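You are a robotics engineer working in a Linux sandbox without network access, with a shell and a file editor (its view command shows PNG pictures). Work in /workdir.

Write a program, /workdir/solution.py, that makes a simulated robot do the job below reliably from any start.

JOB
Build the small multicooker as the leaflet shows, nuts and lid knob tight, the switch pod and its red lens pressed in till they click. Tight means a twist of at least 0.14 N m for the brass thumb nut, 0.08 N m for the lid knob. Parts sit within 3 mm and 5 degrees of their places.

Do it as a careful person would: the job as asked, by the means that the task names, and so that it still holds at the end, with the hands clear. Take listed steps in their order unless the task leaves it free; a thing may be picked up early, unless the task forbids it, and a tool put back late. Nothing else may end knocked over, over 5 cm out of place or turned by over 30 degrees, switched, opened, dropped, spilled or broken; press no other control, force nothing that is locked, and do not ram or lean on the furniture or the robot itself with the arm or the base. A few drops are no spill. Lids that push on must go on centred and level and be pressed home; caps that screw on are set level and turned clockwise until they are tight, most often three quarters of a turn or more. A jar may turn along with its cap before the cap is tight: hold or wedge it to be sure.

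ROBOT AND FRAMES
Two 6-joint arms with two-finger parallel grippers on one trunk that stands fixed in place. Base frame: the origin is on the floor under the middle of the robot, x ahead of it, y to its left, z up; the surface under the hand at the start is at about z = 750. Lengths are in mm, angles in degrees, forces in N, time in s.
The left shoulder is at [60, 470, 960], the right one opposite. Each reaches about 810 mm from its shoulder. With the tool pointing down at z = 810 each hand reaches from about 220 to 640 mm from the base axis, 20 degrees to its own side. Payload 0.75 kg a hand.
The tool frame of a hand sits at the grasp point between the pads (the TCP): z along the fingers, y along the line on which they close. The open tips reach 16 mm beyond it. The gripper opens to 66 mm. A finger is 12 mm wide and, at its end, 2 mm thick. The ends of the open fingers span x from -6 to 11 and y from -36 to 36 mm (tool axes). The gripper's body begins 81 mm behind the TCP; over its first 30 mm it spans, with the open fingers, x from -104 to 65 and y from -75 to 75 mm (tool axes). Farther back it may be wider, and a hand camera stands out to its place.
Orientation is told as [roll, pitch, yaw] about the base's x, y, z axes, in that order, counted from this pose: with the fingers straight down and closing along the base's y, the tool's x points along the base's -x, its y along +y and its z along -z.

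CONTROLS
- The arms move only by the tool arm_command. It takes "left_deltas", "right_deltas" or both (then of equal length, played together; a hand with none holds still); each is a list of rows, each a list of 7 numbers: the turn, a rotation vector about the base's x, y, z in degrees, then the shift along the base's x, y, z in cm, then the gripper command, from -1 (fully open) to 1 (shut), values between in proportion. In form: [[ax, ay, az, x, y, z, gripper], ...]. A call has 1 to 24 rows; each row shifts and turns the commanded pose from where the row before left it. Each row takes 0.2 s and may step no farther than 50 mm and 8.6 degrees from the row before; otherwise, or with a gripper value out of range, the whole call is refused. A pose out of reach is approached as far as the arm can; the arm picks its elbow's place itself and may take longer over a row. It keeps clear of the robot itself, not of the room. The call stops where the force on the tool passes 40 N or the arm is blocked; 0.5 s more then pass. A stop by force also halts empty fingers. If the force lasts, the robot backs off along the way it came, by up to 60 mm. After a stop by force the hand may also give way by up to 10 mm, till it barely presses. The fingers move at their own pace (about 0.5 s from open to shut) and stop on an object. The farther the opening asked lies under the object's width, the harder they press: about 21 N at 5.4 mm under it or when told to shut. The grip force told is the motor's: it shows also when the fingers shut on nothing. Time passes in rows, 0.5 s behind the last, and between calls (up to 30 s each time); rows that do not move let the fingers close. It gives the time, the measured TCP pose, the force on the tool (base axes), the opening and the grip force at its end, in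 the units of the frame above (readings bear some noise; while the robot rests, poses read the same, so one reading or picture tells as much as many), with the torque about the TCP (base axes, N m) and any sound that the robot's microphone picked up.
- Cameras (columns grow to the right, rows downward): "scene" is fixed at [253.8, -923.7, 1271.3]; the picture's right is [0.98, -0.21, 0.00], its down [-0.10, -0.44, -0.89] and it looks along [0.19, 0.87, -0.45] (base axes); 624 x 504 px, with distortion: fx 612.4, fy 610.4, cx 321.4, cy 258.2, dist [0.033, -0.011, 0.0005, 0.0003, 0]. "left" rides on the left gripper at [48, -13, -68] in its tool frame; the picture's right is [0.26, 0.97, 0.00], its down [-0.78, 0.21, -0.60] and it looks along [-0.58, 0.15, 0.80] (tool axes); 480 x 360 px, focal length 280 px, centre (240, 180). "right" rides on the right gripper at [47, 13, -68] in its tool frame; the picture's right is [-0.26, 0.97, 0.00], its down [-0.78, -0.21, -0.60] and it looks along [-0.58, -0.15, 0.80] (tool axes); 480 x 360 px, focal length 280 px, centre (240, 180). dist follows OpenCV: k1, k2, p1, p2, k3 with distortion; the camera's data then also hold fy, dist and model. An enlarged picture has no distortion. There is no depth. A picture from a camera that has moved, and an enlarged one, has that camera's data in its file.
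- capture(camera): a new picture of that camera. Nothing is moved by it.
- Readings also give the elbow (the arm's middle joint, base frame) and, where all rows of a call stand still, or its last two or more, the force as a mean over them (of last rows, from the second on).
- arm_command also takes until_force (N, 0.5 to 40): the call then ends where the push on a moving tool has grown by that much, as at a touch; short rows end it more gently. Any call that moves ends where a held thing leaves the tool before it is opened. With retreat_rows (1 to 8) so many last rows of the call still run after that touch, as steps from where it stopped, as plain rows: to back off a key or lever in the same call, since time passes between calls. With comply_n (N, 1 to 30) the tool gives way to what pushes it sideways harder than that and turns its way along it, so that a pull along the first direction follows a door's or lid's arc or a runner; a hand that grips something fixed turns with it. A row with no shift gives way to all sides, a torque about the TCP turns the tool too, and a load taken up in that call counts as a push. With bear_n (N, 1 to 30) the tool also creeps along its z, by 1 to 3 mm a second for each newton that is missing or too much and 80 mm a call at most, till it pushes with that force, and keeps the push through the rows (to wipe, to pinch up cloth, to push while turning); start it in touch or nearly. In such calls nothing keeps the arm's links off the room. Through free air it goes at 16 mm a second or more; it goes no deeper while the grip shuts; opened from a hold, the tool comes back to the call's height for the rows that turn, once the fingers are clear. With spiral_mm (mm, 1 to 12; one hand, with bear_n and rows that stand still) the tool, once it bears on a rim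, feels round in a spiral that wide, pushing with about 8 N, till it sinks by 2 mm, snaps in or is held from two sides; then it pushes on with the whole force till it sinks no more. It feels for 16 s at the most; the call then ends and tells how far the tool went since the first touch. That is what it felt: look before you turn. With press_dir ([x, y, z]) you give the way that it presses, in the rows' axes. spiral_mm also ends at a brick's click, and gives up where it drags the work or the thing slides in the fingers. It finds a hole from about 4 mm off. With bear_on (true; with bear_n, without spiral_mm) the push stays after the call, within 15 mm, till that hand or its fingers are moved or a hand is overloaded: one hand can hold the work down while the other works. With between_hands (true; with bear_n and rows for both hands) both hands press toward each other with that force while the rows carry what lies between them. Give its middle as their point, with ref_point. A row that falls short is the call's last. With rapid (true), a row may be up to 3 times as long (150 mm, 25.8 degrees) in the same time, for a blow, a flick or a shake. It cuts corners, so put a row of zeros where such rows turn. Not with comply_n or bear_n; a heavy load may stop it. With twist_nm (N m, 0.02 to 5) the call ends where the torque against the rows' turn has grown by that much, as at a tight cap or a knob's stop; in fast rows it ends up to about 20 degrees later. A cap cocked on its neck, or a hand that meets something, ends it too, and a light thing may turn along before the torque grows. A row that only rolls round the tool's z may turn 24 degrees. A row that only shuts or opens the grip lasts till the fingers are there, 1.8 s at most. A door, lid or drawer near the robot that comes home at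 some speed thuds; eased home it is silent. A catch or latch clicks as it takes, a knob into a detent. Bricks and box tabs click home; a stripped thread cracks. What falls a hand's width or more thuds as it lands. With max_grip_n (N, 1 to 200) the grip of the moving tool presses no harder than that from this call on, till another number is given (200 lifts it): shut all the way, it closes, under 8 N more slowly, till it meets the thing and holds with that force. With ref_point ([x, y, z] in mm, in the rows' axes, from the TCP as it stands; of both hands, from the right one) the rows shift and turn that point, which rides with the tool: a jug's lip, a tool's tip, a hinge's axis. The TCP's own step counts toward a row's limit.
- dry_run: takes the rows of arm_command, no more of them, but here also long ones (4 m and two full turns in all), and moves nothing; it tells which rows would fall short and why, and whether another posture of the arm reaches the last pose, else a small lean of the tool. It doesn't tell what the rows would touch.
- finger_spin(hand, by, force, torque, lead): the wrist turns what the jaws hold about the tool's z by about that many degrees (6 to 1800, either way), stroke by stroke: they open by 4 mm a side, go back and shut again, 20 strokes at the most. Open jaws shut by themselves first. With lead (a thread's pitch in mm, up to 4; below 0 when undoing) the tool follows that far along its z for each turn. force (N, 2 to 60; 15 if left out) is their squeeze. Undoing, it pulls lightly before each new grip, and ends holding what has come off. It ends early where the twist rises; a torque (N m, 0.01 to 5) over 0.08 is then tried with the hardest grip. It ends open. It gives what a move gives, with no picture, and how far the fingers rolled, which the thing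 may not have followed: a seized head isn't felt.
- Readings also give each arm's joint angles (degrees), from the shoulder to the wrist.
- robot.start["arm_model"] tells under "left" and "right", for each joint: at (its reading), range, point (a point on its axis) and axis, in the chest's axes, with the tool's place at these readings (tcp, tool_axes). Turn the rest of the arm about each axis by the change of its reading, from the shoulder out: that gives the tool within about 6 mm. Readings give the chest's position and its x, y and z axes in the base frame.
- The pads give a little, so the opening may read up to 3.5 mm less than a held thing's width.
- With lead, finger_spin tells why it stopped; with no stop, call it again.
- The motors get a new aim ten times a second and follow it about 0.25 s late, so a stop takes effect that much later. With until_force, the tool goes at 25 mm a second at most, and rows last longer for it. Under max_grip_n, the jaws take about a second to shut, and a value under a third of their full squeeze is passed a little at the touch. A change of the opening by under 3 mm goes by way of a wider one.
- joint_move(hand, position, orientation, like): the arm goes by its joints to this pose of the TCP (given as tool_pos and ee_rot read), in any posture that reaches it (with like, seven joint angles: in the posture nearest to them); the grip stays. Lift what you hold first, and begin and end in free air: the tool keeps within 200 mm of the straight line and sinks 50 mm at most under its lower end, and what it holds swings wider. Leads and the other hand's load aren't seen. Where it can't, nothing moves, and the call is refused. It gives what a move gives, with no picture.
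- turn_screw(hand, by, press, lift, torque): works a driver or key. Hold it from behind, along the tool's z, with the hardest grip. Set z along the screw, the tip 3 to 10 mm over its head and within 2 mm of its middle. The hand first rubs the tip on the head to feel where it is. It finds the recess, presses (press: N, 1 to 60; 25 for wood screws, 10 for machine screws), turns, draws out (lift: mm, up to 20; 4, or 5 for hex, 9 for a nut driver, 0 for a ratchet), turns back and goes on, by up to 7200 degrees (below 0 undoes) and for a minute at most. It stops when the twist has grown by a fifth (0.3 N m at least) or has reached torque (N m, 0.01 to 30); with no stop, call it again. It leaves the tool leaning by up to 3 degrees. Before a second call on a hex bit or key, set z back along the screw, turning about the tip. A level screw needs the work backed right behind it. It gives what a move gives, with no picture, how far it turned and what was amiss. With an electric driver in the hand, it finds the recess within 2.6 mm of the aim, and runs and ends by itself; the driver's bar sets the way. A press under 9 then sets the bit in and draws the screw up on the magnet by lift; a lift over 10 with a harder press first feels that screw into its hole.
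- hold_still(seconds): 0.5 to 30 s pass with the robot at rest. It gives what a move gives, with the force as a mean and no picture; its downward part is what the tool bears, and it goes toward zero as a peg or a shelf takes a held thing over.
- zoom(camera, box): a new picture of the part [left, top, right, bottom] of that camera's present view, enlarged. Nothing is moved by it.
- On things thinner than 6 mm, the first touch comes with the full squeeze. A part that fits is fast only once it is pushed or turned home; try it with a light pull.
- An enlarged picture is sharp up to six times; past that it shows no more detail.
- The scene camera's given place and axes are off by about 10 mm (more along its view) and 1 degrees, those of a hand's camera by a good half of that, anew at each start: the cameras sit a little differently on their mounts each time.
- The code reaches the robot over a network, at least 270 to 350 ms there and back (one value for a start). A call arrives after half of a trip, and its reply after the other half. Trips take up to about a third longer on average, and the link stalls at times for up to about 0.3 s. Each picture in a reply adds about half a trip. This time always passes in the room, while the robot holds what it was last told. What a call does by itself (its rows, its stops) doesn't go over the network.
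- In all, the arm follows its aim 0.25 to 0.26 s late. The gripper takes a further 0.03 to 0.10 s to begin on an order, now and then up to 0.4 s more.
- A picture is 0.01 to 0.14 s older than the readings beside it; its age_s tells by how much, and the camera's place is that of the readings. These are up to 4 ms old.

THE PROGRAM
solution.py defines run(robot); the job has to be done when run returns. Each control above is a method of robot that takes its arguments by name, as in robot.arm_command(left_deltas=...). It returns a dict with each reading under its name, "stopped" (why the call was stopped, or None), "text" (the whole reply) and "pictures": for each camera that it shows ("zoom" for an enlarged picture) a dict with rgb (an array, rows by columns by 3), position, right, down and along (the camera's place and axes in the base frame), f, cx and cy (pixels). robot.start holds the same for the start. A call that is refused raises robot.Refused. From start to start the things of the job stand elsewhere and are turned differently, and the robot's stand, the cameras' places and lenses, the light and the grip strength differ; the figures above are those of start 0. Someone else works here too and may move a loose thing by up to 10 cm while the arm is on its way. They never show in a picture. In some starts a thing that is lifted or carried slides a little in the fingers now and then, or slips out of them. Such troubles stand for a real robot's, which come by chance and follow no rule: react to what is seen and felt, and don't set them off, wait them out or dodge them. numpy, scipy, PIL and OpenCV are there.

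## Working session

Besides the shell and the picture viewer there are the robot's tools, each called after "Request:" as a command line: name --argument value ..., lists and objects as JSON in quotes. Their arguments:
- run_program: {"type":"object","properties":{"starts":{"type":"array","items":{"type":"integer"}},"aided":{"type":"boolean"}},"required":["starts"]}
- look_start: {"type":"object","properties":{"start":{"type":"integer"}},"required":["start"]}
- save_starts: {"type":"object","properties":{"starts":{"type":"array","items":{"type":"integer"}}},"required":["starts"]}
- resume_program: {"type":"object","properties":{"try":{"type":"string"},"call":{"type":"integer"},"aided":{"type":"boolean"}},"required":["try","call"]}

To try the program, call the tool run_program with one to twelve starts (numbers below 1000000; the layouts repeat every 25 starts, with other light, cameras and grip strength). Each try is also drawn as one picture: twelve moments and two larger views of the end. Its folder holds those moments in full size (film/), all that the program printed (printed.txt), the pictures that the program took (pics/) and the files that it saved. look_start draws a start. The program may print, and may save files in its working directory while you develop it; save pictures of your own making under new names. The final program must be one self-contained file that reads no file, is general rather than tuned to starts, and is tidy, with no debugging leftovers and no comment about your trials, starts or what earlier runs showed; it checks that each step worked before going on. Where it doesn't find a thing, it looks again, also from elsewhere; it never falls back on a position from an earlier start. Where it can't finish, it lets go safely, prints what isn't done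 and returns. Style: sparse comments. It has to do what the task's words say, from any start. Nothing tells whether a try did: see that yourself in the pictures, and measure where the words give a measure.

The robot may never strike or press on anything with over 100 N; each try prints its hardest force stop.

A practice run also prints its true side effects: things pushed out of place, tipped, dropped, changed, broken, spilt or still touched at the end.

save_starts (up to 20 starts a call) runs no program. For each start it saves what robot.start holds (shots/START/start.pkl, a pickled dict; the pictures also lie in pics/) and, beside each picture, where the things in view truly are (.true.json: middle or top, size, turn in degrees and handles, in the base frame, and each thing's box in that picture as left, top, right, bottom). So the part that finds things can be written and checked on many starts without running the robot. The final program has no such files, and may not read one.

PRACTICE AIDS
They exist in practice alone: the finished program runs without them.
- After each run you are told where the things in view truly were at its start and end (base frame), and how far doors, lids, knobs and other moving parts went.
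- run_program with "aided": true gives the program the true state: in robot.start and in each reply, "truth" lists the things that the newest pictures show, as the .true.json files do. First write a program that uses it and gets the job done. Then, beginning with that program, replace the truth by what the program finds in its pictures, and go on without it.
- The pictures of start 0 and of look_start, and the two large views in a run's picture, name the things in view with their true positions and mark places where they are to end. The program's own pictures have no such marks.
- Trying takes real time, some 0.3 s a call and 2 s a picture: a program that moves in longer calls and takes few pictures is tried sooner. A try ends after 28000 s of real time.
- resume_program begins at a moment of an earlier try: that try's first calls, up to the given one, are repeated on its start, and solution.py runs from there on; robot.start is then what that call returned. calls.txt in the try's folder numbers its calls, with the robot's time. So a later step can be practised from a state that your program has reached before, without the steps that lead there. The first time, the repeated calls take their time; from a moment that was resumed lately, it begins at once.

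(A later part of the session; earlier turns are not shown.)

Request:
run_program --starts '[0,2,3,5,6,10]' --aided true

```text
start 0: the program ran to its end; ended at 301 s after 148 calls; force stops 0; side effects: none; picture: runs/042_start0/film.png
truly, at the start (base frame, mm): ceramic spacer middle [336.0, 174.0, 769.0], turned -58.0 degrees; ceramic spacer middle [300.0, 142.0, 769.0], turned -96.0 degrees; ceramic spacer middle [590.0, 161.0, 769.0], turned 115.0 degrees; coil spring middle [495.0, 175.0, 770.0], turned 6.0 degrees; heating plate middle [348.0, 380.0, 769.0], turned -90.0 degrees; round thermostat middle [387.0, 153.0, 774.0], turned 61.0 degrees; cooker shell middle [535.0, 332.0, 806.0], turned -90.0 degrees; small black pot middle [557.0, -160.0, 800.0], turned -166.0 degrees; steel lid middle [337.0, -390.0, 782.0], turned -115.0 degrees; drip cup middle [594.0, -439.0, 768.0], turned -92.0 degrees; paddle holder middle [613.0, -385.0, 785.0], turned -19.0 degrees; rice paddle middle [593.0, 29.0, 829.0], turned -90.0 degrees; brass thumb nut middle [430.0, -95.0, 771.0], turned 12.0 degrees; brass thumb nut middle [288.0, 22.0, 771.0], turned -64.0 degrees; brass thumb nut middle [406.0, -258.0, 771.0], turned 176.0 degrees; switch pod middle [596.0, -304.0, 785.0], turned -12.0 degrees
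truly, at the end (base frame, mm): ceramic spacer middle [336.0, 174.0, 769.0], turned -58.0 degrees; ceramic spacer middle [300.0, 142.0, 769.0], turned -96.0 degrees; heating plate middle [348.0, 380.0, 769.0], turned -90.0 degrees; round thermostat middle [433.0, 451.0, 774.0], turned 101.0 degrees; cooker shell middle [535.0, 332.0, 806.0], turned -90.0 degrees; small black pot middle [557.0, -160.0, 800.0], turned -166.0 degrees; steel lid middle [337.0, -390.0, 782.0], turned -115.0 degrees; drip cup middle [594.0, -439.0, 768.0], turned -92.0 degrees; paddle holder middle [613.0, -385.0, 785.0], turned -19.0 degrees; rice paddle middle [593.0, 29.0, 829.0], turned -90.0 degrees; brass thumb nut middle [430.0, -95.0, 771.0], turned 12.0 degrees; brass thumb nut middle [393.0, 279.0, 771.0], turned -77.0 degrees; brass thumb nut middle [406.0, -258.0, 771.0], turned 176.0 degrees; switch pod middle [300.0, 65.0, 797.0], turned -79.0 degrees; pilot lens middle [304.0, 66.0, 825.0], turned -139.0 degrees; lid knob middle [290.0, -157.0, 774.0], turned 53.0 degrees
done 0 calls 148 t=300 cpu=69 wall=533

start 2: the program ran to its end; ended at 90 s after 171 calls; force stops 0; side effects: none; picture: runs/042_start2/film.png
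truly, at the start (base frame, mm): ceramic spacer middle [358.0, 261.0, 769.0], turned -90.0 degrees; ceramic spacer middle [415.0, 278.0, 769.0], turned 120.0 degrees; ceramic spacer middle [304.0, 196.0, 769.0], turned 47.0 degrees; coil spring middle [475.0, 236.0, 770.0], turned 179.0 degrees; heating plate middle [298.0, 439.0, 769.0], turned -170.0 degrees; round thermostat middle [207.0, 250.0, 762.0], turned 100.0 degrees; cooker shell middle [517.0, 446.0, 806.0], turned -113.0 degrees; small black pot middle [536.0, -100.0, 800.0], turned 6.0 degrees; steel lid middle [305.0, -342.0, 782.0], turned 114.0 degrees; drip cup middle [619.0, -265.0, 768.0], turned 25.0 degrees; paddle holder middle [607.0, -322.0, 779.0], turned -116.0 degrees; rice paddle middle [543.0, 79.0, 829.0], turned -90.0 degrees; brass thumb nut middle [369.0, -98.0, 771.0], turned -170.0 degrees; switch pod middle [452.0, -244.0, 785.0], turned -112.0 degrees; pilot lens middle [398.0, -63.0, 772.0], turned 176.0 degrees; lid knob middle [498.0, -331.0, 774.0], turned 67.0 degrees
truly, at the end (base frame, mm): ceramic spacer middle [358.0, 261.0, 769.0], turned -90.0 degrees; ceramic spacer middle [415.0, 278.0, 769.0], turned 120.0 degrees; ceramic spacer middle [304.0, 196.0, 769.0], turned 47.0 degrees; coil spring middle [475.0, 236.0, 770.0], turned 179.0 degrees; heating plate middle [298.0, 439.0, 769.0], turned -170.0 degrees; round thermostat middle [207.0, 250.0, 762.0], turned 100.0 degrees; cooker shell middle [517.0, 446.0, 806.0], turned -113.0 degrees; small black pot middle [536.0, -100.0, 800.0], turned 6.0 degrees; steel lid middle [305.0, -342.0, 782.0], turned 114.0 degrees; paddle holder middle [607.0, -322.0, 779.0], turned -116.0 degrees; rice paddle middle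 [543.0, 79.0, 829.0], turned -90.0 degrees; brass thumb nut middle [369.0, -98.0, 771.0], turned -170.0 degrees; switch pod middle [452.0, -244.0, 785.0], turned -112.0 degrees; pilot lens middle [398.0, -63.0, 772.0], turned 176.0 degrees; lid knob middle [498.0, -331.0, 774.0], turned 67.0 degrees; cooker base middle [376.0, 80.0, 785.0], turned -89.0 degrees
done 0 calls 171 t=90 cpu=6 wall=136

start 3: the program ran to its end; ended at 255 s after 126 calls; force stops 0; side effects: none; picture: runs/042_start3/film.png
truly, at the start (base frame, mm): ceramic spacer middle [586.0, 153.0, 769.0], turned 160.0 degrees; ceramic spacer middle [261.0, 159.0, 757.0], turned 101.0 degrees; ceramic spacer middle [350.0, 273.0, 769.0], turned 32.0 degrees; coil spring middle [243.0, 268.0, 758.0], turned -110.0 degrees; heating plate middle [323.0, 394.0, 769.0], turned -69.0 degrees; round thermostat middle [650.0, 148.0, 762.0], turned 7.0 degrees; cooker shell middle [526.0, 322.0, 806.0], turned -99.0 degrees; small black pot middle [588.0, -204.0, 800.0], turned -80.0 degrees; steel lid middle [355.0, -325.0, 782.0], turned -90.0 degrees; drip cup middle [432.0, -180.0, 780.0], turned -164.0 degrees; paddle holder middle [567.0, -48.0, 785.0], turned 175.0 degrees; rice paddle middle [593.0, 29.0, 829.0], turned -90.0 degrees; brass thumb nut middle [257.0, 8.0, 759.0], turned 165.0 degrees; brass thumb nut middle [245.0, -167.0, 760.0], turned 82.0 degrees; brass thumb nut middle [346.0, -199.0, 771.0], turned 57.0 degrees; switch pod middle [610.0, -425.0, 781.0], turned 90.0 degrees
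truly, at the end (base frame, mm): ceramic spacer middle [586.0, 153.0, 769.0], turned 160.0 degrees; ceramic spacer middle [261.0, 159.0, 757.0], turned 101.0 degrees; ceramic spacer middle [350.0, 273.0, 769.0], turned 32.0 degrees; coil spring middle [243.0, 268.0, 758.0], turned -110.0 degrees; heating plate middle [323.0, 394.0, 769.0], turned -69.0 degrees; cooker shell middle [526.0, 322.0, 806.0], turned -99.0 degrees; small black pot middle [588.0, -204.0, 800.0], turned -80.0 degrees; steel lid middle [355.0, -325.0, 782.0], turned -90.0 degrees; drip cup middle [432.0, -180.0, 780.0], turned -164.0 degrees; paddle holder middle [567.0, -48.0, 785.0], turned 175.0 degrees; rice paddle middle [593.0, 29.0, 829.0], turned -90.0 degrees; brass thumb nut middle [355.0, 145.0, 816.0], turned 24.0 degrees; brass thumb nut middle [437.0, 63.0, 792.0], turned -119.0 degrees; brass thumb nut middle [346.0, -199.0, 771.0], turned 57.0 degrees; switch pod middle [610.0, -425.0, 781.0], turned 90.0 degrees; pilot lens middle [621.0, -322.0, 772.0], turned -108.0 degrees
done 0 calls 126 t=255 cpu=69 wall=457

start 5: the program ran to its end; ended at 302 s after 154 calls; force stops 0; side effects: none; picture: runs/042_start5/film.png
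truly, at the start (base frame, mm): ceramic spacer middle [434.0, 323.0, 769.0], turned 23.0 degrees; ceramic spacer middle [331.0, 131.0, 769.0], turned -147.0 degrees; ceramic spacer middle [578.0, 194.0, 769.0], turned 45.0 degrees; coil spring middle [503.0, 206.0, 770.0], turned -47.0 degrees; heating plate middle [398.0, 430.0, 769.0], turned -90.0 degrees; round thermostat middle [697.0, 198.0, 762.0], turned 122.0 degrees; cooker shell middle [637.0, 359.0, 806.0], turned 83.0 degrees; small black pot middle [590.0, -125.0, 800.0], turned -90.0 degrees; steel lid middle [408.0, -372.0, 781.0], turned 95.0 degrees; drip cup middle [711.0, -344.0, 768.0], turned 8.0 degrees; paddle holder middle [408.0, -207.0, 785.0], turned 67.0 degrees; rice paddle middle [643.0, 79.0, 829.0], turned -90.0 degrees; brass thumb nut middle [294.0, -97.0, 759.0], turned 126.0 degrees; brass thumb nut middle [482.0, -171.0, 771.0], turned 47.0 degrees; brass thumb nut middle [540.0, -247.0, 771.0], turned -16.0 degrees; switch pod middle [617.0, -410.0, 773.0], turned -141.0 degrees
truly, at the end (base frame, mm): ceramic spacer middle [434.0, 323.0, 769.0], turned 23.0 degrees; ceramic spacer middle [512.0, 270.0, 769.0], turned -42.0 degrees; ceramic spacer middle [578.0, 194.0, 769.0], turned 45.0 degrees; coil spring middle [503.0, 206.0, 770.0], turned -47.0 degrees; heating plate middle [398.0, 430.0, 769.0], turned -90.0 degrees; round thermostat middle [697.0, 198.0, 762.0], turned 122.0 degrees; cooker shell middle [637.0, 359.0, 806.0], turned 83.0 degrees; small black pot middle [590.0, -125.0, 800.0], turned -90.0 degrees; steel lid middle [408.0, -372.0, 781.0], turned 95.0 degrees; drip cup middle [711.0, -344.0, 768.0], turned 8.0 degrees; paddle holder middle [408.0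, -207.0, 785.0], turned 67.0 degrees; rice paddle middle [644.0, 80.0, 829.0], turned -90.0 degrees; brass thumb nut middle [294.0, -97.0, 759.0], turned 126.0 degrees; brass thumb nut middle [482.0, -171.0, 771.0], turned 47.0 degrees; brass thumb nut middle [540.0, -247.0, 771.0], turned -16.0 degrees; switch pod middle [330.0, 75.0, 798.0], turned -78.0 degrees
done 0 calls 154 t=302 cpu=73 wall=561

start 6: the program ran to its end; ended at 187 s after 80 calls; force stops 0; side effects: none; picture: runs/042_start6/film.png
truly, at the start (base frame, mm): ceramic spacer middle [206.0, 71.0, 757.0], turned -167.0 degrees; ceramic spacer middle [452.0, 66.0, 769.0], turned 102.0 degrees; ceramic spacer middle [504.0, -73.0, 769.0], turned -71.0 degrees; coil spring middle [411.0, 50.0, 770.0], turned 14.0 degrees; heating plate middle [263.0, 295.0, 769.0], turned -178.0 degrees; round thermostat middle [244.0, 113.0, 774.0], turned 106.0 degrees; cooker shell middle [509.0, 201.0, 806.0], turned -169.0 degrees; small black pot middle [453.0, -319.0, 800.0], turned -98.0 degrees; steel lid middle [312.0, -530.0, 780.0], turned -165.0 degrees; drip cup middle [319.0, -216.0, 780.0], turned -38.0 degrees; paddle holder middle [609.0, -470.0, 773.0], turned 136.0 degrees; rice paddle middle [543.0, -71.0, 829.0], turned -90.0 degrees; brass thumb nut middle [346.0, -313.0, 771.0], turned 60.0 degrees; brass thumb nut middle [222.0, -314.0, 771.0], turned -72.0 degrees; brass thumb nut middle [489.0, -533.0, 760.0], turned -1.0 degrees; switch pod middle [606.0, -311.0, 779.0], turned 0.0 degrees
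truly, at the end (base frame, mm): ceramic spacer middle [206.0, 71.0, 757.0], turned -167.0 degrees; ceramic spacer middle [452.0, 66.0, 769.0], turned 102.0 degrees; ceramic spacer middle [504.0, -73.0, 769.0], turned -71.0 degrees; coil spring middle [411.0, 50.0, 770.0], turned 14.0 degrees; heating plate middle [263.0, 295.0, 769.0], turned -178.0 degrees; round thermostat middle [244.0, 113.0, 774.0], turned 106.0 degrees; cooker shell middle [509.0, 201.0, 806.0], turned -169.0 degrees; small black pot middle [453.0, -319.0, 800.0], turned -98.0 degrees; steel lid middle [312.0, -530.0, 780.0], turned -165.0 degrees; drip cup middle [319.0, -216.0, 780.0], turned -38.0 degrees; paddle holder middle [609.0, -470.0, 773.0], turned 136.0 degrees; rice paddle middle [543.0, -71.0, 829.0], turned -90.0 degrees; brass thumb nut middle [346.0, -313.0, 771.0], turned 60.0 degrees; brass thumb nut middle [418.0, -74.0, 816.0], turned 144.0 degrees; brass thumb nut middle [512.0, -598.0, 760.0], turned -129.0 degrees; switch pod middle [606.0, -311.0, 779.0], turned 0.0 degrees
Not done: stopped in row 9 (right hand): the held thing left the tool; the commanded pose is now the measured one
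done 0 calls 80 t=187 cpu=75 wall=357

start 10: the program ran to its end; ended at 146 s after 56 calls; force stops 0; side effects: none; picture: runs/042_start10/film.png
truly, at the start (base frame, mm): ceramic spacer middle [302.0, 94.0, 757.0], turned 77.0 degrees; ceramic spacer middle [287.0, 309.0, 757.0], turned -180.0 degrees; ceramic spacer middle [544.0, 207.0, 769.0], turned -132.0 degrees; coil spring middle [480.0, 203.0, 770.0], turned -78.0 degrees; heating plate middle [460.0, 383.0, 769.0], turned 34.0 degrees; round thermostat middle [335.0, 199.0, 774.0], turned -64.0 degrees; cooker shell middle [652.0, 392.0, 806.0], turned -92.0 degrees; small black pot middle [638.0, -106.0, 800.0], turned 96.0 degrees; steel lid middle [379.0, -300.0, 782.0], turned -27.0 degrees; drip cup middle [435.0, -121.0, 780.0], turned 79.0 degrees; paddle holder middle [652.0, -332.0, 785.0], turned -131.0 degrees; rice paddle middle [643.0, 79.0, 829.0], turned -90.0 degrees; brass thumb nut middle [328.0, -39.0, 771.0], turned 147.0 degrees; brass thumb nut middle [532.0, -32.0, 771.0], turned 29.0 degrees; brass thumb nut middle [327.0, -172.0, 771.0], turned 75.0 degrees; switch pod middle [538.0, -324.0, 785.0], turned -67.0 degrees
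truly, at the end (base frame, mm): ceramic spacer middle [302.0, 94.0, 757.0], turned 77.0 degrees; ceramic spacer middle [287.0, 309.0, 757.0], turned -180.0 degrees; ceramic spacer middle [544.0, 207.0, 769.0], turned -132.0 degrees; coil spring middle [342.0, 380.0, 770.0], turned 41.0 degrees; heating plate middle [460.0, 383.0, 769.0], turned 34.0 degrees; round thermostat middle [335.0, 199.0, 774.0], turned -64.0 degrees; cooker shell middle [652.0, 392.0, 806.0], turned -92.0 degrees; small black pot middle [638.0, -106.0, 800.0], turned 96.0 degrees; steel lid middle [379.0, -300.0, 782.0], turned -26.0 degrees; paddle holder middle [652.0, -332.0, 785.0], turned -131.0 degrees; rice paddle middle [643.0, 79.0, 829.0], turned -90.0 degrees; brass thumb nut middle [328.0, -39.0, 771.0], turned 147.0 degrees; brass thumb nut middle [532.0, -32.0, 771.0], turned 29.0 degrees; brass thumb nut middle [327.0, -172.0, 771.0], turned 75.0 degrees; lid knob middle [461.0, -69.0, 774.0], turned -15.0 degrees; cooker base middle [438.0, 128.0, 785.0], turned -67.0 degrees
Not done: no hand can take the nut to its place
done 0 calls 56 t=145 cpu=57 wall=259
```

```bash
cd /workdir && cat src/a_geom.py src/e_rig.py
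```

```text
"""Builds the small multicooker with two arms, guided by the hand cameras."""
import functools
import itertools
import re

import cv2
import numpy as np
from scipy.spatial import ConvexHull
from scipy.spatial.transform import Rotation

MAT_Z, TABLE_Z = 762.0, 750.0
EX, EY, EZ = np.eye(3)


# ---------------------------------------------------------------- poses

def rot(axis, degrees):
    """Rotation matrices about x (0), y (1) or z (2), for one angle or an array of them."""
    a = np.radians(degrees)
    i, j = (axis + 1) % 3, (axis + 2) % 3
    R = np.zeros(np.shape(a) + (3, 3))
    R[..., axis, axis] = 1
    R[..., i, i] = R[..., j, j] = np.cos(a)
    R[..., j, i] = np.sin(a)
    R[..., i, j] = -np.sin(a)
    return R


def rotvec(degrees):
    return cv2.Rodrigues(np.radians(np.asarray(degrees, float)))[0]


def turn_of(R):
    return Rotation.from_matrix(R).as_rotvec(degrees=True)


def turn_to(a, b):
    """The least turn that brings the direction a to b."""
    return rotvec(unit(np.cross(a, b)) * np.degrees(np.arctan2(norm(np.cross(a, b)), a @ b)))


def pose(p=(0, 0, 0), R=np.eye(3)):
    p = np.asarray(p, float)
    T = np.zeros(np.broadcast_shapes(p.shape[:-1], R.shape[:-2]) + (4, 4))
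    T[..., :3, :3], T[..., :3, 3], T[..., 3, 3] = R, p, 1
    return T


def inv(T):
    R = np.swapaxes(T[..., :3, :3], -1, -2)
    return pose(-(R @ T[..., :3, 3:])[..., 0], R)


def apply(T, points):
    return np.asarray(points, float) @ np.swapaxes(T[..., :3, :3], -1, -2) + (
        T[..., None, :3, 3] if T.ndim > 2 else T[:3, 3])


def shifted(T, offset):
    return pose(T[..., :3, 3] + offset, T[..., :3, :3])


def nudged(T, step, pivot=None):
    """T turned by step[:3] (degrees) about the pivot, then shifted by step[3:]."""
    pivot = T[:3, 3] if pivot is None else pivot
    R = rotvec(step[:3])
    return pose(R @ (T[:3, 3] - pivot) + pivot + step[3:], R @ T[:3, :3])


def gap(A, B):
    """The turn and the shift that lead from A to B."""
    return np.r_[turn_of(B[:3, :3] @ A[:3, :3].T), B[:3, 3] - A[:3, 3]]


def norm(v):
    return np.sqrt(np.einsum("...k,...k->...", v, v))


def unit(v):
    return v / np.maximum(norm(v), 1e-9)[..., None]


def wrap(degrees, period=360.0):
    return (degrees + period / 2) % period - period / 2


def heading(v):
    return np.degrees(np.arctan2(v[..., 1], v[..., 0]))


def tilt_of(T):
    return np.degrees(np.arccos(np.clip(T[..., 2, 2], -1, 1)))


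def upright(T, z):
    """T set level at this height."""
    return pose(np.r_[T[:2, 3], z], rot(2, heading(T[:3, 0])))


def tool_axes(yaw, lean=0.0):
    """Fingers down, closing across the heading `yaw`, their tips leaning that way by `lean`."""
    return rot(2, yaw) @ rot(1, 180.0 - np.asarray(lean, float))


# ---------------------------------------------------------------- kinematics

UPPER, UPPER_BEND, FORE, HAND = 305.94, 11.31, 300.0, 199.7
JOINT_LOW = np.array([-170, -100, 16, -165, 10, -170.0])
JOINT_HIGH = np.array([170, 70, 170, 165, 122, 170.0])


class Chain:
    """The six joints of one arm; the left one is the mirror image of the right."""

    def __init__(self, side, shoulder):
        self.side, self.shoulder = side, np.asarray(shoulder, float)

    def links(self, q):
        q = np.moveaxis(np.asarray(q, float), -1, 0)
        waist = rot(2, self.side * q[0])
        fore = waist @ rot(1, q[1] + q[2])
        elbow = self.shoulder + UPPER * (waist @ rot(1, q[1] + UPPER_BEND))[..., 2]
        wrist = elbow + FORE * fore[..., 2]
        rolled = fore @ rot(2, self.side * q[3])
        R = rolled @ rot(1, q[4]) @ rot(2, self.side * q[5])
        return waist, fore, rolled, elbow, wrist, pose(wrist + HAND * R[..., 2], R)

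    def forward(self, q):
        return self.links(q)[-1]

    def inverse(self, T):
        """Joint angles for the tool poses T; an arm too short gets an elbow angle under its limit."""
        R = T[..., :3, :3]
        d = T[..., :3, 3] - HAND * R[..., 2] - self.shoulder
        reach = norm(d)
        bend = np.arccos(np.clip((reach ** 2 - UPPER ** 2 - FORE ** 2) / (2 * UPPER * FORE), -1, 1))
        upper = np.arctan2(norm(d[..., :2]), d[..., 2]) - np.arctan2(FORE * np.sin(bend), UPPER + FORE * np.cos(bend))
        waist, lift, elbow = heading(d), np.degrees(upper) - UPPER_BEND, np.degrees(bend) + UPPER_BEND
        M = np.swapaxes(rot(2, waist) @ rot(1, lift + elbow), -1, -2) @ R
        roll, spin = heading(M[..., :, 2]), np.degrees(np.arctan2(M[..., 2, 1], -M[..., 2, 0]))
        return np.stack([self.side * waist, lift, elbow, self.side * roll, tilt_of(M), self.side * spin], -1)

    def jacobian(self, q, point):
        """Turn (degrees) and shift of `point` (mm) per degree of each joint, and the joints' load."""
        waist, fore, rolled, elbow, wrist, T = self.links(q)
        axes = np.array([self.side * EZ, waist[:, 1], waist[:, 1], self.side * fore[:, 2], rolled[:, 1],
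                         self.side * T[:3, 2]])
        pivots = np.array([self.shoulder, self.shoulder, elbow, wrist, wrist, wrist])
        masses = [(0.8, (self.shoulder + elbow) / 2, 2), (0.8, (elbow + wrist) / 2, 3), (0.9, wrist + 80 * T[:3, 2], 6)]
        load = sum(-0.00981 * m * (np.arange(6) < n) * np.sum(np.cross(c - pivots, EZ) * axes, 1) for m, c, n in masses)
        return np.c_[axes, np.radians(np.cross(axes, point - pivots))].T, load


# ---------------------------------------------------------------- the arms

PLAY = np.array([0.26, 0.73, 0.48, 0.12, 0.1, 0.33])
SAG = np.array([0, 0.17, 0.115, 0, 0, 0])
NOISE = np.array([0.12, 0.2, 0.3, 0.35, 0.5, 0.4])
FULL_OPEN = 66.0


class Hand:
    """One arm. Poses given to it and told by it are true ones, not readings.

    `aim` is where the joints would come to rest but for their friction, which acts like play.
    """

    def __init__(self, rig, name):
        self.rig, self.name = rig, name
        self.chain = rig.cal.chains[name]
        self.read(rig.robot.start)
        self.aim, self.lessons = self.q, 0
        self.drift = np.eye(4)
        self.width = FULL_OPEN
        self.held = self.hold = self.taken = self.grip = None

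    def read(self, reply):
        roll, pitch, yaw = reply[self.name + "_ee_rot"]
        told = pose(reply[self.name + "_tool_pos"], rot(2, yaw) @ rot(1, pitch) @ rot(0, roll) @ rot(1, 180))
        angles = np.delete(reply[self.name + "_joint angles"], 2)
        T, trust = self.chain.forward(angles), np.array([1, 1, 1, 0.1, 0.1, 0.1])
        J = self.chain.jacobian(angles, T[:3, 3])[0]
        self.q = angles + np.linalg.solve(J.T * trust @ J + np.eye(6), J.T * trust @ gap(T, told))
        self.opening = reply[self.name + "_opening"]
        self.force = np.array(reply.get(self.name + "_mean force", reply[self.name + "_contact_force"]))
        self.spin, self.twist = self.chain.side * self.q[5], -T[:3, 2] @ reply[self.name + "_wrist_torque"]

    def tool_at(self, q):
        return self.drift @ self.chain.forward(q + self.rig.cal.joint_errors(self.name, q.reshape(-1, 6)[-1]))

    @property
    def tool(self):
        return self.tool_at(self.q)

    @property
    def camera(self):
        return self.tool @ self.rig.cal.mount(self.name)

    @property
    def gripping(self):
        return self.opening > max(self.grip.width - 6, 0.4 * self.grip.width)

    def readings_for(self, T):
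        """The joint readings at which the tool truly has the poses T."""
        q = self.chain.inverse(inv(self.drift) @ T)
        return q - self.rig.cal.joint_errors(self.name, q.reshape(-1, 6)[-1])

    def reaches(self, T, spare=0.0):
        q = self.readings_for(T)
        return np.all((q > JOINT_LOW + spare) & (q < JOINT_HIGH - spare), axis=-1)

    def track(self, goal, start=None, step=45.0, straight=False):
        """Joint readings, one for each row, from `start` to the true pose `goal`."""
        q0 = self.q if start is None else start
        share = np.linspace(0, 1, 25)[:, None]
        if straight:
            origin = self.tool_at(q0)
            whole = gap(origin, goal) * share
            turns = Rotation.from_rotvec(whole[:, :3], degrees=True).as_matrix()
            way = self.readings_for(pose(origin[:3, 3] + whole[:, 3:], turns @ origin[:3, :3]))
            way += (1 - share) * (q0 - way[0])
        else:
            way = q0 + share * (self.readings_for(goal) - q0)
        poses = self.chain.forward(way)
        turns = Rotation.from_matrix(poses[1:, :3, :3] @ np.swapaxes(poses[:-1, :3, :3], 1, 2)).magnitude()
        cost = np.maximum(norm(np.diff(poses[:, :3, 3], axis=0)) / step, np.degrees(turns) / min(7.2, 1 + step / 3))
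        cost = np.r_[0, np.cumsum(cost + 1e-6)]
        marks = np.linspace(0, cost[-1], int(np.ceil(cost[-1])) + 1)[1:]
        return np.stack([np.interp(marks, cost, way[:, j]) for j in range(6)], -1)

    def steadied(self, way, point):
        """The way with those of the big joints at rest that would hardly turn; the others keep `point` on course."""
        still = np.r_[np.abs(way - self.q).max(0)[:3] < [0.13, 0.2, 0.12], [False] * 3]
        J = self.chain.jacobian(way[-1], point)[0] * np.array([0.8, 0.8, 0.8, 1, 1, 0.6])[:, None]
        skipped = (way - self.q) * still
        return way - skipped + skipped @ (np.linalg.pinv(J * ~still) @ J).T

    def command(self, aim):
        return self.chain.forward(aim - SAG * self.chain.jacobian(aim, EZ)[1])

    def rows_for(self, way):
        """Rows that lead the joints along `way`, each joint's play being taken up as it turns."""
        aim, at, rows = self.aim, self.q, []
        last = self.command(aim)
        for q in way:
            moved = np.abs(q - at) > 0.03
            aim, at = np.where(moved, q + PLAY * np.sign(q - at), aim), np.where(moved, q, at)
            step = gap(last, self.command(aim))
            parts = int(max(norm(step[:3]) / 8.5, norm(step[3:]) / 49.5)) + 1
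            rows += [self.row(step / parts)] * parts
            last = nudged(last, step)
        return rows, aim, at

    def row(self, step=np.zeros(6)):
        return [float(v) for v in (*step[:3], *step[3:] / 10, 1 - 2 * self.width / FULL_OPEN)]


class Rig:
    """The robot: moves the hands and takes pictures."""

    def __init__(self, robot):
        self.robot = robot
        model = robot.start["arm_model"]
        chest = np.round(robot.start["chest position"])
        self.cal = Calibration({name: Chain(side, chest + model[name]["point"][1])
                                for name, side in (("left", -1), ("right", 1))})
        self.hands = [Hand(self, name) for name in ("left", "right")]
        self.reply, self.sounds = robot.start, []

    @property
    def latched(self):
        return bool(self.sounds) and self.sounds[-1] != "pop"

    def take(self, reply):
        self.reply = reply
        self.sounds += re.findall("snap|click|pop", str(reply.get("heard")))
        for hand in self.hands:
            if hand.name + "_tool_pos" in reply:
                hand.read(reply)
        return reply

    def send(self, rows, **options):
        """Plays the rows of each hand; returns why that was cut short, or None."""
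        count = max(len(r) for r in rows.values())
        rows = {hand: r + [hand.row()] * (count - len(r)) for hand, r in rows.items()}
        for first in range(0, count, 24):
            self.take(self.robot.arm_command(**{hand.name + "_deltas": r[first:first + 24] for hand, r in rows.items()},
                                             **options))
            if self.reply["stopped"]:
                for hand in rows:
                    hand.aim, hand.lessons = hand.q, 0
                return self.reply["stopped"]
        return None

    def follow(self, ways, rest=1, touching=False, **options):
        """Leads each hand along its joint readings; unless it may be touching something, learns from where it ends."""
        plans = {hand: hand.rows_for(way) for hand, way in ways.items()}
        stopped = self.send({hand: plan[0] + [hand.row()] * rest for hand, plan in plans.items()}, **options)
        for hand, (_, aim, at) in plans.items():
            if not stopped:
                hand.lessons += not touching
                gain, miss = max(0.25, 1 / (hand.lessons + 0.3)), np.clip(hand.q - at, -1.5, 1.5)
                lesson = gain * miss + 0.8 * (1 - gain) * (miss - np.clip(miss, -NOISE, NOISE))
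                hand.aim = aim if touching else aim + lesson * (np.abs(aim - hand.aim) > 0.01)
        return stopped

    def line(self, hand, goal, step=12.0, point=None, **options):
        way = hand.track(goal, step=step, straight=True)
        return self.follow({hand: hand.steadied(way, apply(goal, 12 * EZ) if point is None else point)}, **options)

    def roll(self, hand, to, pace, **options):
        """Turns the last joint alone, clockwise toward greater angles."""
        by = to - hand.chain.side * hand.aim[5]
        count = int(abs(by) / pace) + 1
        stopped = self.send({hand: [hand.row(np.r_[hand.command(hand.aim)[:3, 2] * by / count, 0, 0, 0])] * count}, **options)
        if not stopped:
            hand.aim = np.r_[(hand.aim if hand.held else hand.q)[:5], hand.chain.side * to]
        return stopped

    def set_fingers(self, hand, width, slack=False):
        """Sets the opening; with `slack`, first takes all strain out of the arm."""
        rows = []
        if slack:
            rows, hand.aim = [hand.row(gap(hand.command(hand.aim), hand.command(hand.q)))], hand.q
        hand.width = float(np.clip(width, 0, FULL_OPEN))
        return self.send({hand: rows + [hand.row()]})

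    def shoot(self, hand, box=None):
        if box is None:
            return self.take(self.robot.capture(camera=hand.name))["pictures"][hand.name]
        return self.take(self.robot.zoom(camera=hand.name, box=[float(v) for v in box]))["pictures"]["zoom"]

    def locate(self, hand, picture, learn=True):
        """Corrects the hand's pose by the grid in the picture; tells whether that could be done."""
        camera = self.cal.locate(hand.name, hand.q, picture, learn)
        if camera is not None:
            hand.drift = camera @ inv(self.cal.camera(hand.name, hand.q)[0])
        return camera is not None
```

```bash
cd /workdir && for s in 0 5; do echo == $s; grep -E "pull|press|side|poke|TRUTH" runs/042_start$s/trace.txt | cut -c1-260; done; for s in 3 6 10; do echo == $s; grep -E "height|TRUTH|Not done|move|Move" runs/042_start$s/trace.txt | cut -c1-300; done; echo == 2; tail -18 runs/042_start2/trace.txt | cut -c1-420
```

```text
== 0
 105 pull 2 1.0351972970305496 ['pop']
 106 TRUTH [('switch pod', [299.0, 65.0, 799.0], 1, -80.0)]
 107 press 0 1.2237379182873838 []
 108 press -3 0.6170630668440253 []
 109 press -6 -1.4483391683905893 []
 110 press -9 -2.4935391856248543 []
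 111 press -12 -2.9515590048798686 []
 112 TRUTH [('switch pod', [299.0, 64.0, 795.0], 2, -79.0)]
 114 pull 2 3.50926817635127 []
 115 pull 5 4.155439806759205 []
 116 pull 8 5.3798551664801835 []
 117 pull 11 10.202469926697859 []
 118 pull 14 13.268722186074797 []
 119 pull 17 13.931041377730253 []
 120 pull 20 19.70384226297938 []
 121 pull 23 21.621275756890213 []
 122 TRUTH [('switch pod', [300.0, 65.0, 819.0], 2, -79.0)]
 123 press 0 0.48207611296788855 []
 124 press -3 -1.3198934912763889 []
 125 press -6 -2.290200008441502 []
 126 press -9 -3.3678235523208286 []
 127 press -12 -3.6893683432631406 []
 128 TRUTH [('switch pod', [299.0, 65.0, 795.0], 2, -79.0)]
 130 side 2 0.0929427605078672 []
 131 side 4 -0.13890063059000113 []
 132 side 6 -0.5039044769606562 []
 133 side 8 -0.201819071482646 []
 134 side 10 0.008464872964509595 []
 135 TRUTH [('switch pod', [301.0, 64.0, 799.0], 5, -79.0)]
 139 TRUTH [('switch pod', [299.0, 66.0, 798.0], 0, -80.0)]
 142 poke 0 []
 143 poke -3 []
 144 poke -6 []
 145 poke -9 []
 146 poke -12 []
 147 TRUTH [('switch pod', [299.0, 65.0, 795.0], 2, -79.0)]
== 5
 104 pull 2 0.8210115285132815 []
 105 pull 5 3.7010271091377263 []
 106 pull 8 4.692528309627278 []
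 107 pull 11 8.297954137188867 []
 108 pull 14 10.628668016366305 []
 109 pull 17 22.898997031530712 []
 110 pull 20 22.235502615871496 []
 111 pull 23 21.205174591941955 []
 112 TRUTH [('switch pod', [328.0, 75.0, 816.0], 1, -78.0)]
 113 press 0 1.3765863006226482 []
 114 press -3 0.6672512653611875 []
 115 press -6 0.2334193891634868 []
 116 press -9 -0.23545333632114307 []
 117 press -12 -0.19032420575115339 []
 118 TRUTH [('switch pod', [330.0, 76.0, 796.0], 2, -79.0)]
 120 pull 2 0.5835659886651001 []
 121 pull 5 3.4758803187623926 []
 122 pull 8 4.419378540304251 []
 123 pull 11 16.479958930366593 []
 124 pull 14 11.725903216689858 []
 125 pull 17 18.874986893683968 []
 126 pull 20 16.707961121535163 []
 127 pull 23 23.55578924716906 []
 128 TRUTH [('switch pod', [331.0, 77.0, 819.0], 2, -79.0)]
 129 press 0 1.653977156318092 []
 130 press -3 1.0688464939073583 []
 131 press -6 0.0788205555671766 []
 132 press -9 -0.727321667545084 []
 133 press -12 -0.6558762995222196 []
 134 TRUTH [('switch pod', [330.0, 75.0, 795.0], 0, -79.0)]
 136 side 2 1.8057990835309283 []
 137 side 4 2.52734771557607 []
 138 side 6 3.4869673475840273 []
 139 side 8 4.153314000885871 []
 140 side 10 4.886082018807201 []
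 141 TRUTH [('switch pod', [333.0, 79.0, 802.0], 10, -78.0)]
 145 TRUTH [('switch pod', [330.0, 75.0, 798.0], 0, -78.0)]
 148 poke 0 []
 149 poke -3 []
 150 poke -6 []
 151 poke -9 []
 152 poke -12 []
 153 TRUTH [('switch pod', [331.0, 78.0, 798.0], 7, -79.0)]
== 3
  88 TRUTH [('brass thumb nut', [257.0, 8.0, 759.0], 0, 165.0), ('brass thumb nut', [452.0, 87.0, 821.0], 179, -71.0), ('brass thumb nut', [346.0, -199.0, 771.0], 0, 57.0)]
  89 height 6.96688550130375
  90 TRUTH [('brass thumb nut', [257.0, 8.0, 759.0], 0, 165.0), ('brass thumb nut', [454.0, 86.0, 817.0], 180, -71.0), ('brass thumb nut', [346.0, -199.0, 771.0], 0, 57.0)]
  91 height 3.198173689300006
  92 TRUTH [('brass thumb nut', [257.0, 8.0, 759.0], 0, 165.0), ('brass thumb nut', [453.0, 86.0, 813.0], 180, -71.0), ('brass thumb nut', [346.0, -199.0, 771.0], 0, 57.0)]
  93 height -1.3992502074886488
  94 TRUTH [('brass thumb nut', [257.0, 8.0, 759.0], 0, 165.0), ('brass thumb nut', [453.0, 86.0, 809.0], 180, -71.0), ('brass thumb nut', [346.0, -199.0, 771.0], 0, 57.0)]
  97 TRUTH [('brass thumb nut', [257.0, 8.0, 759.0], 0, 165.0), ('brass thumb nut', [454.0, 84.0, 823.0], 180, 170.0), ('brass thumb nut', [346.0, -199.0, 771.0], 0, 57.0)]
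 101 TRUTH [('brass thumb nut', [257.0, 8.0, 759.0], 0, 165.0), ('brass thumb nut', [437.0, 63.0, 792.0], 90, -119.0), ('brass thumb nut', [346.0, -199.0, 771.0], 0, 57.0)]
 113 TRUTH [('brass thumb nut', [355.0, 145.0, 822.0], 0, 147.0), ('brass thumb nut', [437.0, 63.0, 792.0], 90, -119.0), ('brass thumb nut', [346.0, -199.0, 771.0], 0, 57.0)]
 114 height 5.497176868983388
 115 TRUTH [('brass thumb nut', [355.0, 145.0, 816.0], 0, 147.0), ('brass thumb nut', [437.0, 63.0, 792.0], 90, -119.0), ('brass thumb nut', [346.0, -199.0, 771.0], 0, 57.0)]
 116 height 5.38695922740078
 117 TRUTH [('brass thumb nut', [355.0, 145.0, 816.0], 0, 146.0), ('brass thumb nut', [437.0, 63.0, 792.0], 90, -119.0), ('brass thumb nut', [346.0, -199.0, 771.0], 0, 57.0)]
 118 height 4.198370546544197
 119 TRUTH [('brass thumb nut', [355.0, 145.0, 816.0], 0, 144.0), ('brass thumb nut', [437.0, 63.0, 792.0], 90, -119.0), ('brass thumb nut', [346.0, -199.0, 771.0], 0, 57.0)]
 122 TRUTH [('brass thumb nut', [355.0, 145.0, 816.0], 0, 25.0), ('brass thumb nut', [437.0, 63.0, 792.0], 90, -119.0), ('brass thumb nut', [346.0, -199.0, 771.0], 0, 57.0)]
 126 TRUTH [('brass thumb nut', [355.0, 145.0, 816.0], 0, 24.0), ('brass thumb nut', [437.0, 63.0, 792.0], 90, -119.0), ('brass thumb nut', [346.0, -199.0, 771.0], 0, 57.0)]
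== 6
  59 TRUTH [('brass thumb nut', [346.0, -313.0, 771.0], 0, 60.0), ('brass thumb nut', [418.0, -75.0, 822.0], 1, -103.0), ('brass thumb nut', [489.0, -533.0, 760.0], 90, -1.0)]
  60 height 7.494493986080897
  61 TRUTH [('brass thumb nut', [346.0, -313.0, 771.0], 0, 60.0), ('brass thumb nut', [419.0, -74.0, 818.0], 1, -103.0), ('brass thumb nut', [489.0, -533.0, 760.0], 90, -1.0)]
  62 height 5.676983726808658
  63 TRUTH [('brass thumb nut', [346.0, -313.0, 771.0], 0, 60.0), ('brass thumb nut', [418.0, -74.0, 816.0], 0, -108.0), ('brass thumb nut', [489.0, -533.0, 760.0], 90, -1.0)]
  64 height 5.4938014239427275
  65 TRUTH [('brass thumb nut', [346.0, -313.0, 771.0], 0, 60.0), ('brass thumb nut', [418.0, -74.0, 816.0], 0, -108.0), ('brass thumb nut', [489.0, -533.0, 760.0], 90, -1.0)]
  68 TRUTH [('brass thumb nut', [346.0, -313.0, 771.0], 0, 60.0), ('brass thumb nut', [418.0, -74.0, 816.0], 0, 144.0), ('brass thumb nut', [489.0, -533.0, 760.0], 90, -1.0)]
  72 TRUTH [('brass thumb nut', [346.0, -313.0, 771.0], 0, 60.0), ('brass thumb nut', [418.0, -74.0, 816.0], 0, 144.0), ('brass thumb nut', [489.0, -533.0, 760.0], 90, -1.0)]
  80 ## Not done: stopped in row 9 (right hand): the held thing left the tool; the commanded pose is now the measured one
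== 10
  56 ## Not done: no hand can take the nut to its place
== 2
   0 key [318.9, 152.8, 1024.5]
 154 -4 time_s: 64.6 | left_tool_pos: [259.9, 73.7, 794.6] | left_ee_rot: [0.0, -0.2, -170.5] | left_contact_force: [2.6, -5.2, -2.0] | left_wrist_torque: [0. ... ["left joints allow a turn about the tool's z of: [60.0, -280.0]"]
 155 -4 time_s: 65.9 | left_tool_pos: [220.5, 71.9, 798.2] | left_ee_rot: [0.1, -0.1, -170.5] | left_contact_force: [1.6, -4.6, -2.0] | left_wrist_torque: [0. ... ["left joints allow a turn about the tool's z of: [40.0, -20.0]"]
 156 -4 time_s: 66.9 | left_tool_pos: [203.7, 72.4, 797.4] | left_ee_rot: [-0.2, -0.1, -170.6] | left_contact_force: [2.4, -4.1, -2.0] | left_wrist_torque: [0 ... ["left hand out of reach, approached as far as the arm can: row 1 (row 1: the arm would meet the robot's body; short by 23.0 mm and 0.0 degrees)", "left joints allow a turn about the tool's z of: [20.0, 0.0]"]
 157 -4 time_s: 68.0 | left_tool_pos: [203.6, 72.8, 797.6] | left_ee_rot: [-0.2, -0.1, -170.5] | left_contact_force: [2.0, -4.0, -2.0] | left_wrist_torque: [0 ... ["left hand out of reach, approached as far as the arm can: row 1 (row 1: the arm would meet the robot's body; short by 39.0 mm and 0.0 degrees)", "left joints allow a turn about the tool's z of: [20.0, 0.0]"]
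 158 4 time_s: 69.2 | left_tool_pos: [241.4, 75.9, 803.8] | left_ee_rot: [0.3, 0.0, -170.2] | left_contact_force: [-1.8, 3.9, -0.3] | left_wrist_torque: [-0. ... ["left joints allow a turn about the tool's z of: [70.0, -280.0]"]
 159 4 time_s: 70.5 | left_tool_pos: [281.2, 76.7, 802.7] | left_ee_rot: [0.3, -0.1, -170.3] | left_contact_force: [-2.6, 3.7, 1.4] | left_wrist_torque: [-0. ... ["left joints allow a turn about the tool's z of: [60.0, -280.0]"]
 160 4 time_s: 71.7 | left_tool_pos: [313.4, 68.8, 802.4] | left_ee_rot: [0.6, -0.4, -171.4] | left_contact_force: [-5.9, 3.0, 2.6] | left_wrist_torque: [-0. ... ["left joints allow a turn about the tool's z of: [60.0, -290.0]"]
 161 4 time_s: 73.0 | left_tool_pos: [363.5, 74.1, 802.1] | left_ee_rot: [0.4, -0.4, -170.1] | left_contact_force: [-3.1, 5.9, 1.3] | left_wrist_torque: [-0. ... ["left joints allow a turn about the tool's z of: [50.0, -290.0]"]
 164 4 time_s: 81.1 | left_tool_pos: [559.5, 201.7, 907.7] | left_ee_rot: [-0.9, -1.1, 0.5] | left_contact_force: [-9.1, 5.1, -1.3] | left_wrist_torque: [-0. ... ["left joints allow a turn about the tool's z of: [200.0, -140.0]"]
 165 4 time_s: 82.5 | left_tool_pos: [587.5, 201.0, 904.8] | left_ee_rot: [-0.8, -1.0, 0.4] | left_contact_force: [-3.6, 1.1, 0.5] | left_wrist_torque: [0.02 ... ['left hand out of reach, approached as far as the arm can: row 1 (row 1: the arm is stretched; short by 11.0 mm and 0.0 degrees)', "left joints allow a turn about the tool's z of: [200.0, -140.0]"]
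 166 4 time_s: 83.5 | left_tool_pos: [589.6, 200.2, 900.5] | left_ee_rot: [-0.9, -1.2, 0.3] | left_contact_force: [-0.2, -1.2, -0.4] | left_wrist_torque: [0. ... ['left hand out of reach, approached as far as the arm can: row 1 (row 1: the arm is stretched; short by 40.0 mm and 0.0 degrees)', "left joints allow a turn about the tool's z of: [200.0, -140.0]"]
 167 4 time_s: 84.6 | left_tool_pos: [588.8, 200.6, 905.9] | left_ee_rot: [-1.0, -1.3, 0.3] | left_contact_force: [-3.8, 1.5, 1.1] | left_wrist_torque: [0.02 ... ['left hand out of reach, approached as far as the arm can: row 1 (row 1: the arm is stretched; short by 39.0 mm and 0.0 degrees)', "left joints allow a turn about the tool's z of: [200.0, -140.0]"]
 168 -4 time_s: 86.2 | left_tool_pos: [553.1, 203.2, 896.3] | left_ee_rot: [-0.8, -0.7, 0.2] | left_contact_force: [9.3, -5.0, 0.0] | left_wrist_torque: [-0.0 ... ["left joints allow a turn about the tool's z of: [200.0, -140.0]"]
 169 -4 time_s: 87.5 | left_tool_pos: [512.0, 203.2, 897.6] | left_ee_rot: [-0.8, -0.8, 0.1] | left_contact_force: [7.4, -4.2, -0.8] | left_wrist_torque: [0.0 ... ["left joints allow a turn about the tool's z of: [200.0, -140.0]"]
 170 -4 time_s: 88.7 | left_tool_pos: [473.0, 203.3, 901.3] | left_ee_rot: [-0.8, -0.9, 0.0] | left_contact_force: [7.2, -3.4, -1.1] | left_wrist_torque: [0.0 ... ["left joints allow a turn about the tool's z of: [200.0, -140.0]"]
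 171 -4 time_s: 90.0 | left_tool_pos: [433.9, 201.8, 902.5] | left_ee_rot: [-0.8, -1.1, 0.1] | left_contact_force: [4.5, -4.3, -1.6] | left_wrist_torque: [0.0 ... ["left joints allow a turn about the tool's z of: [210.0, -140.0]"]
```

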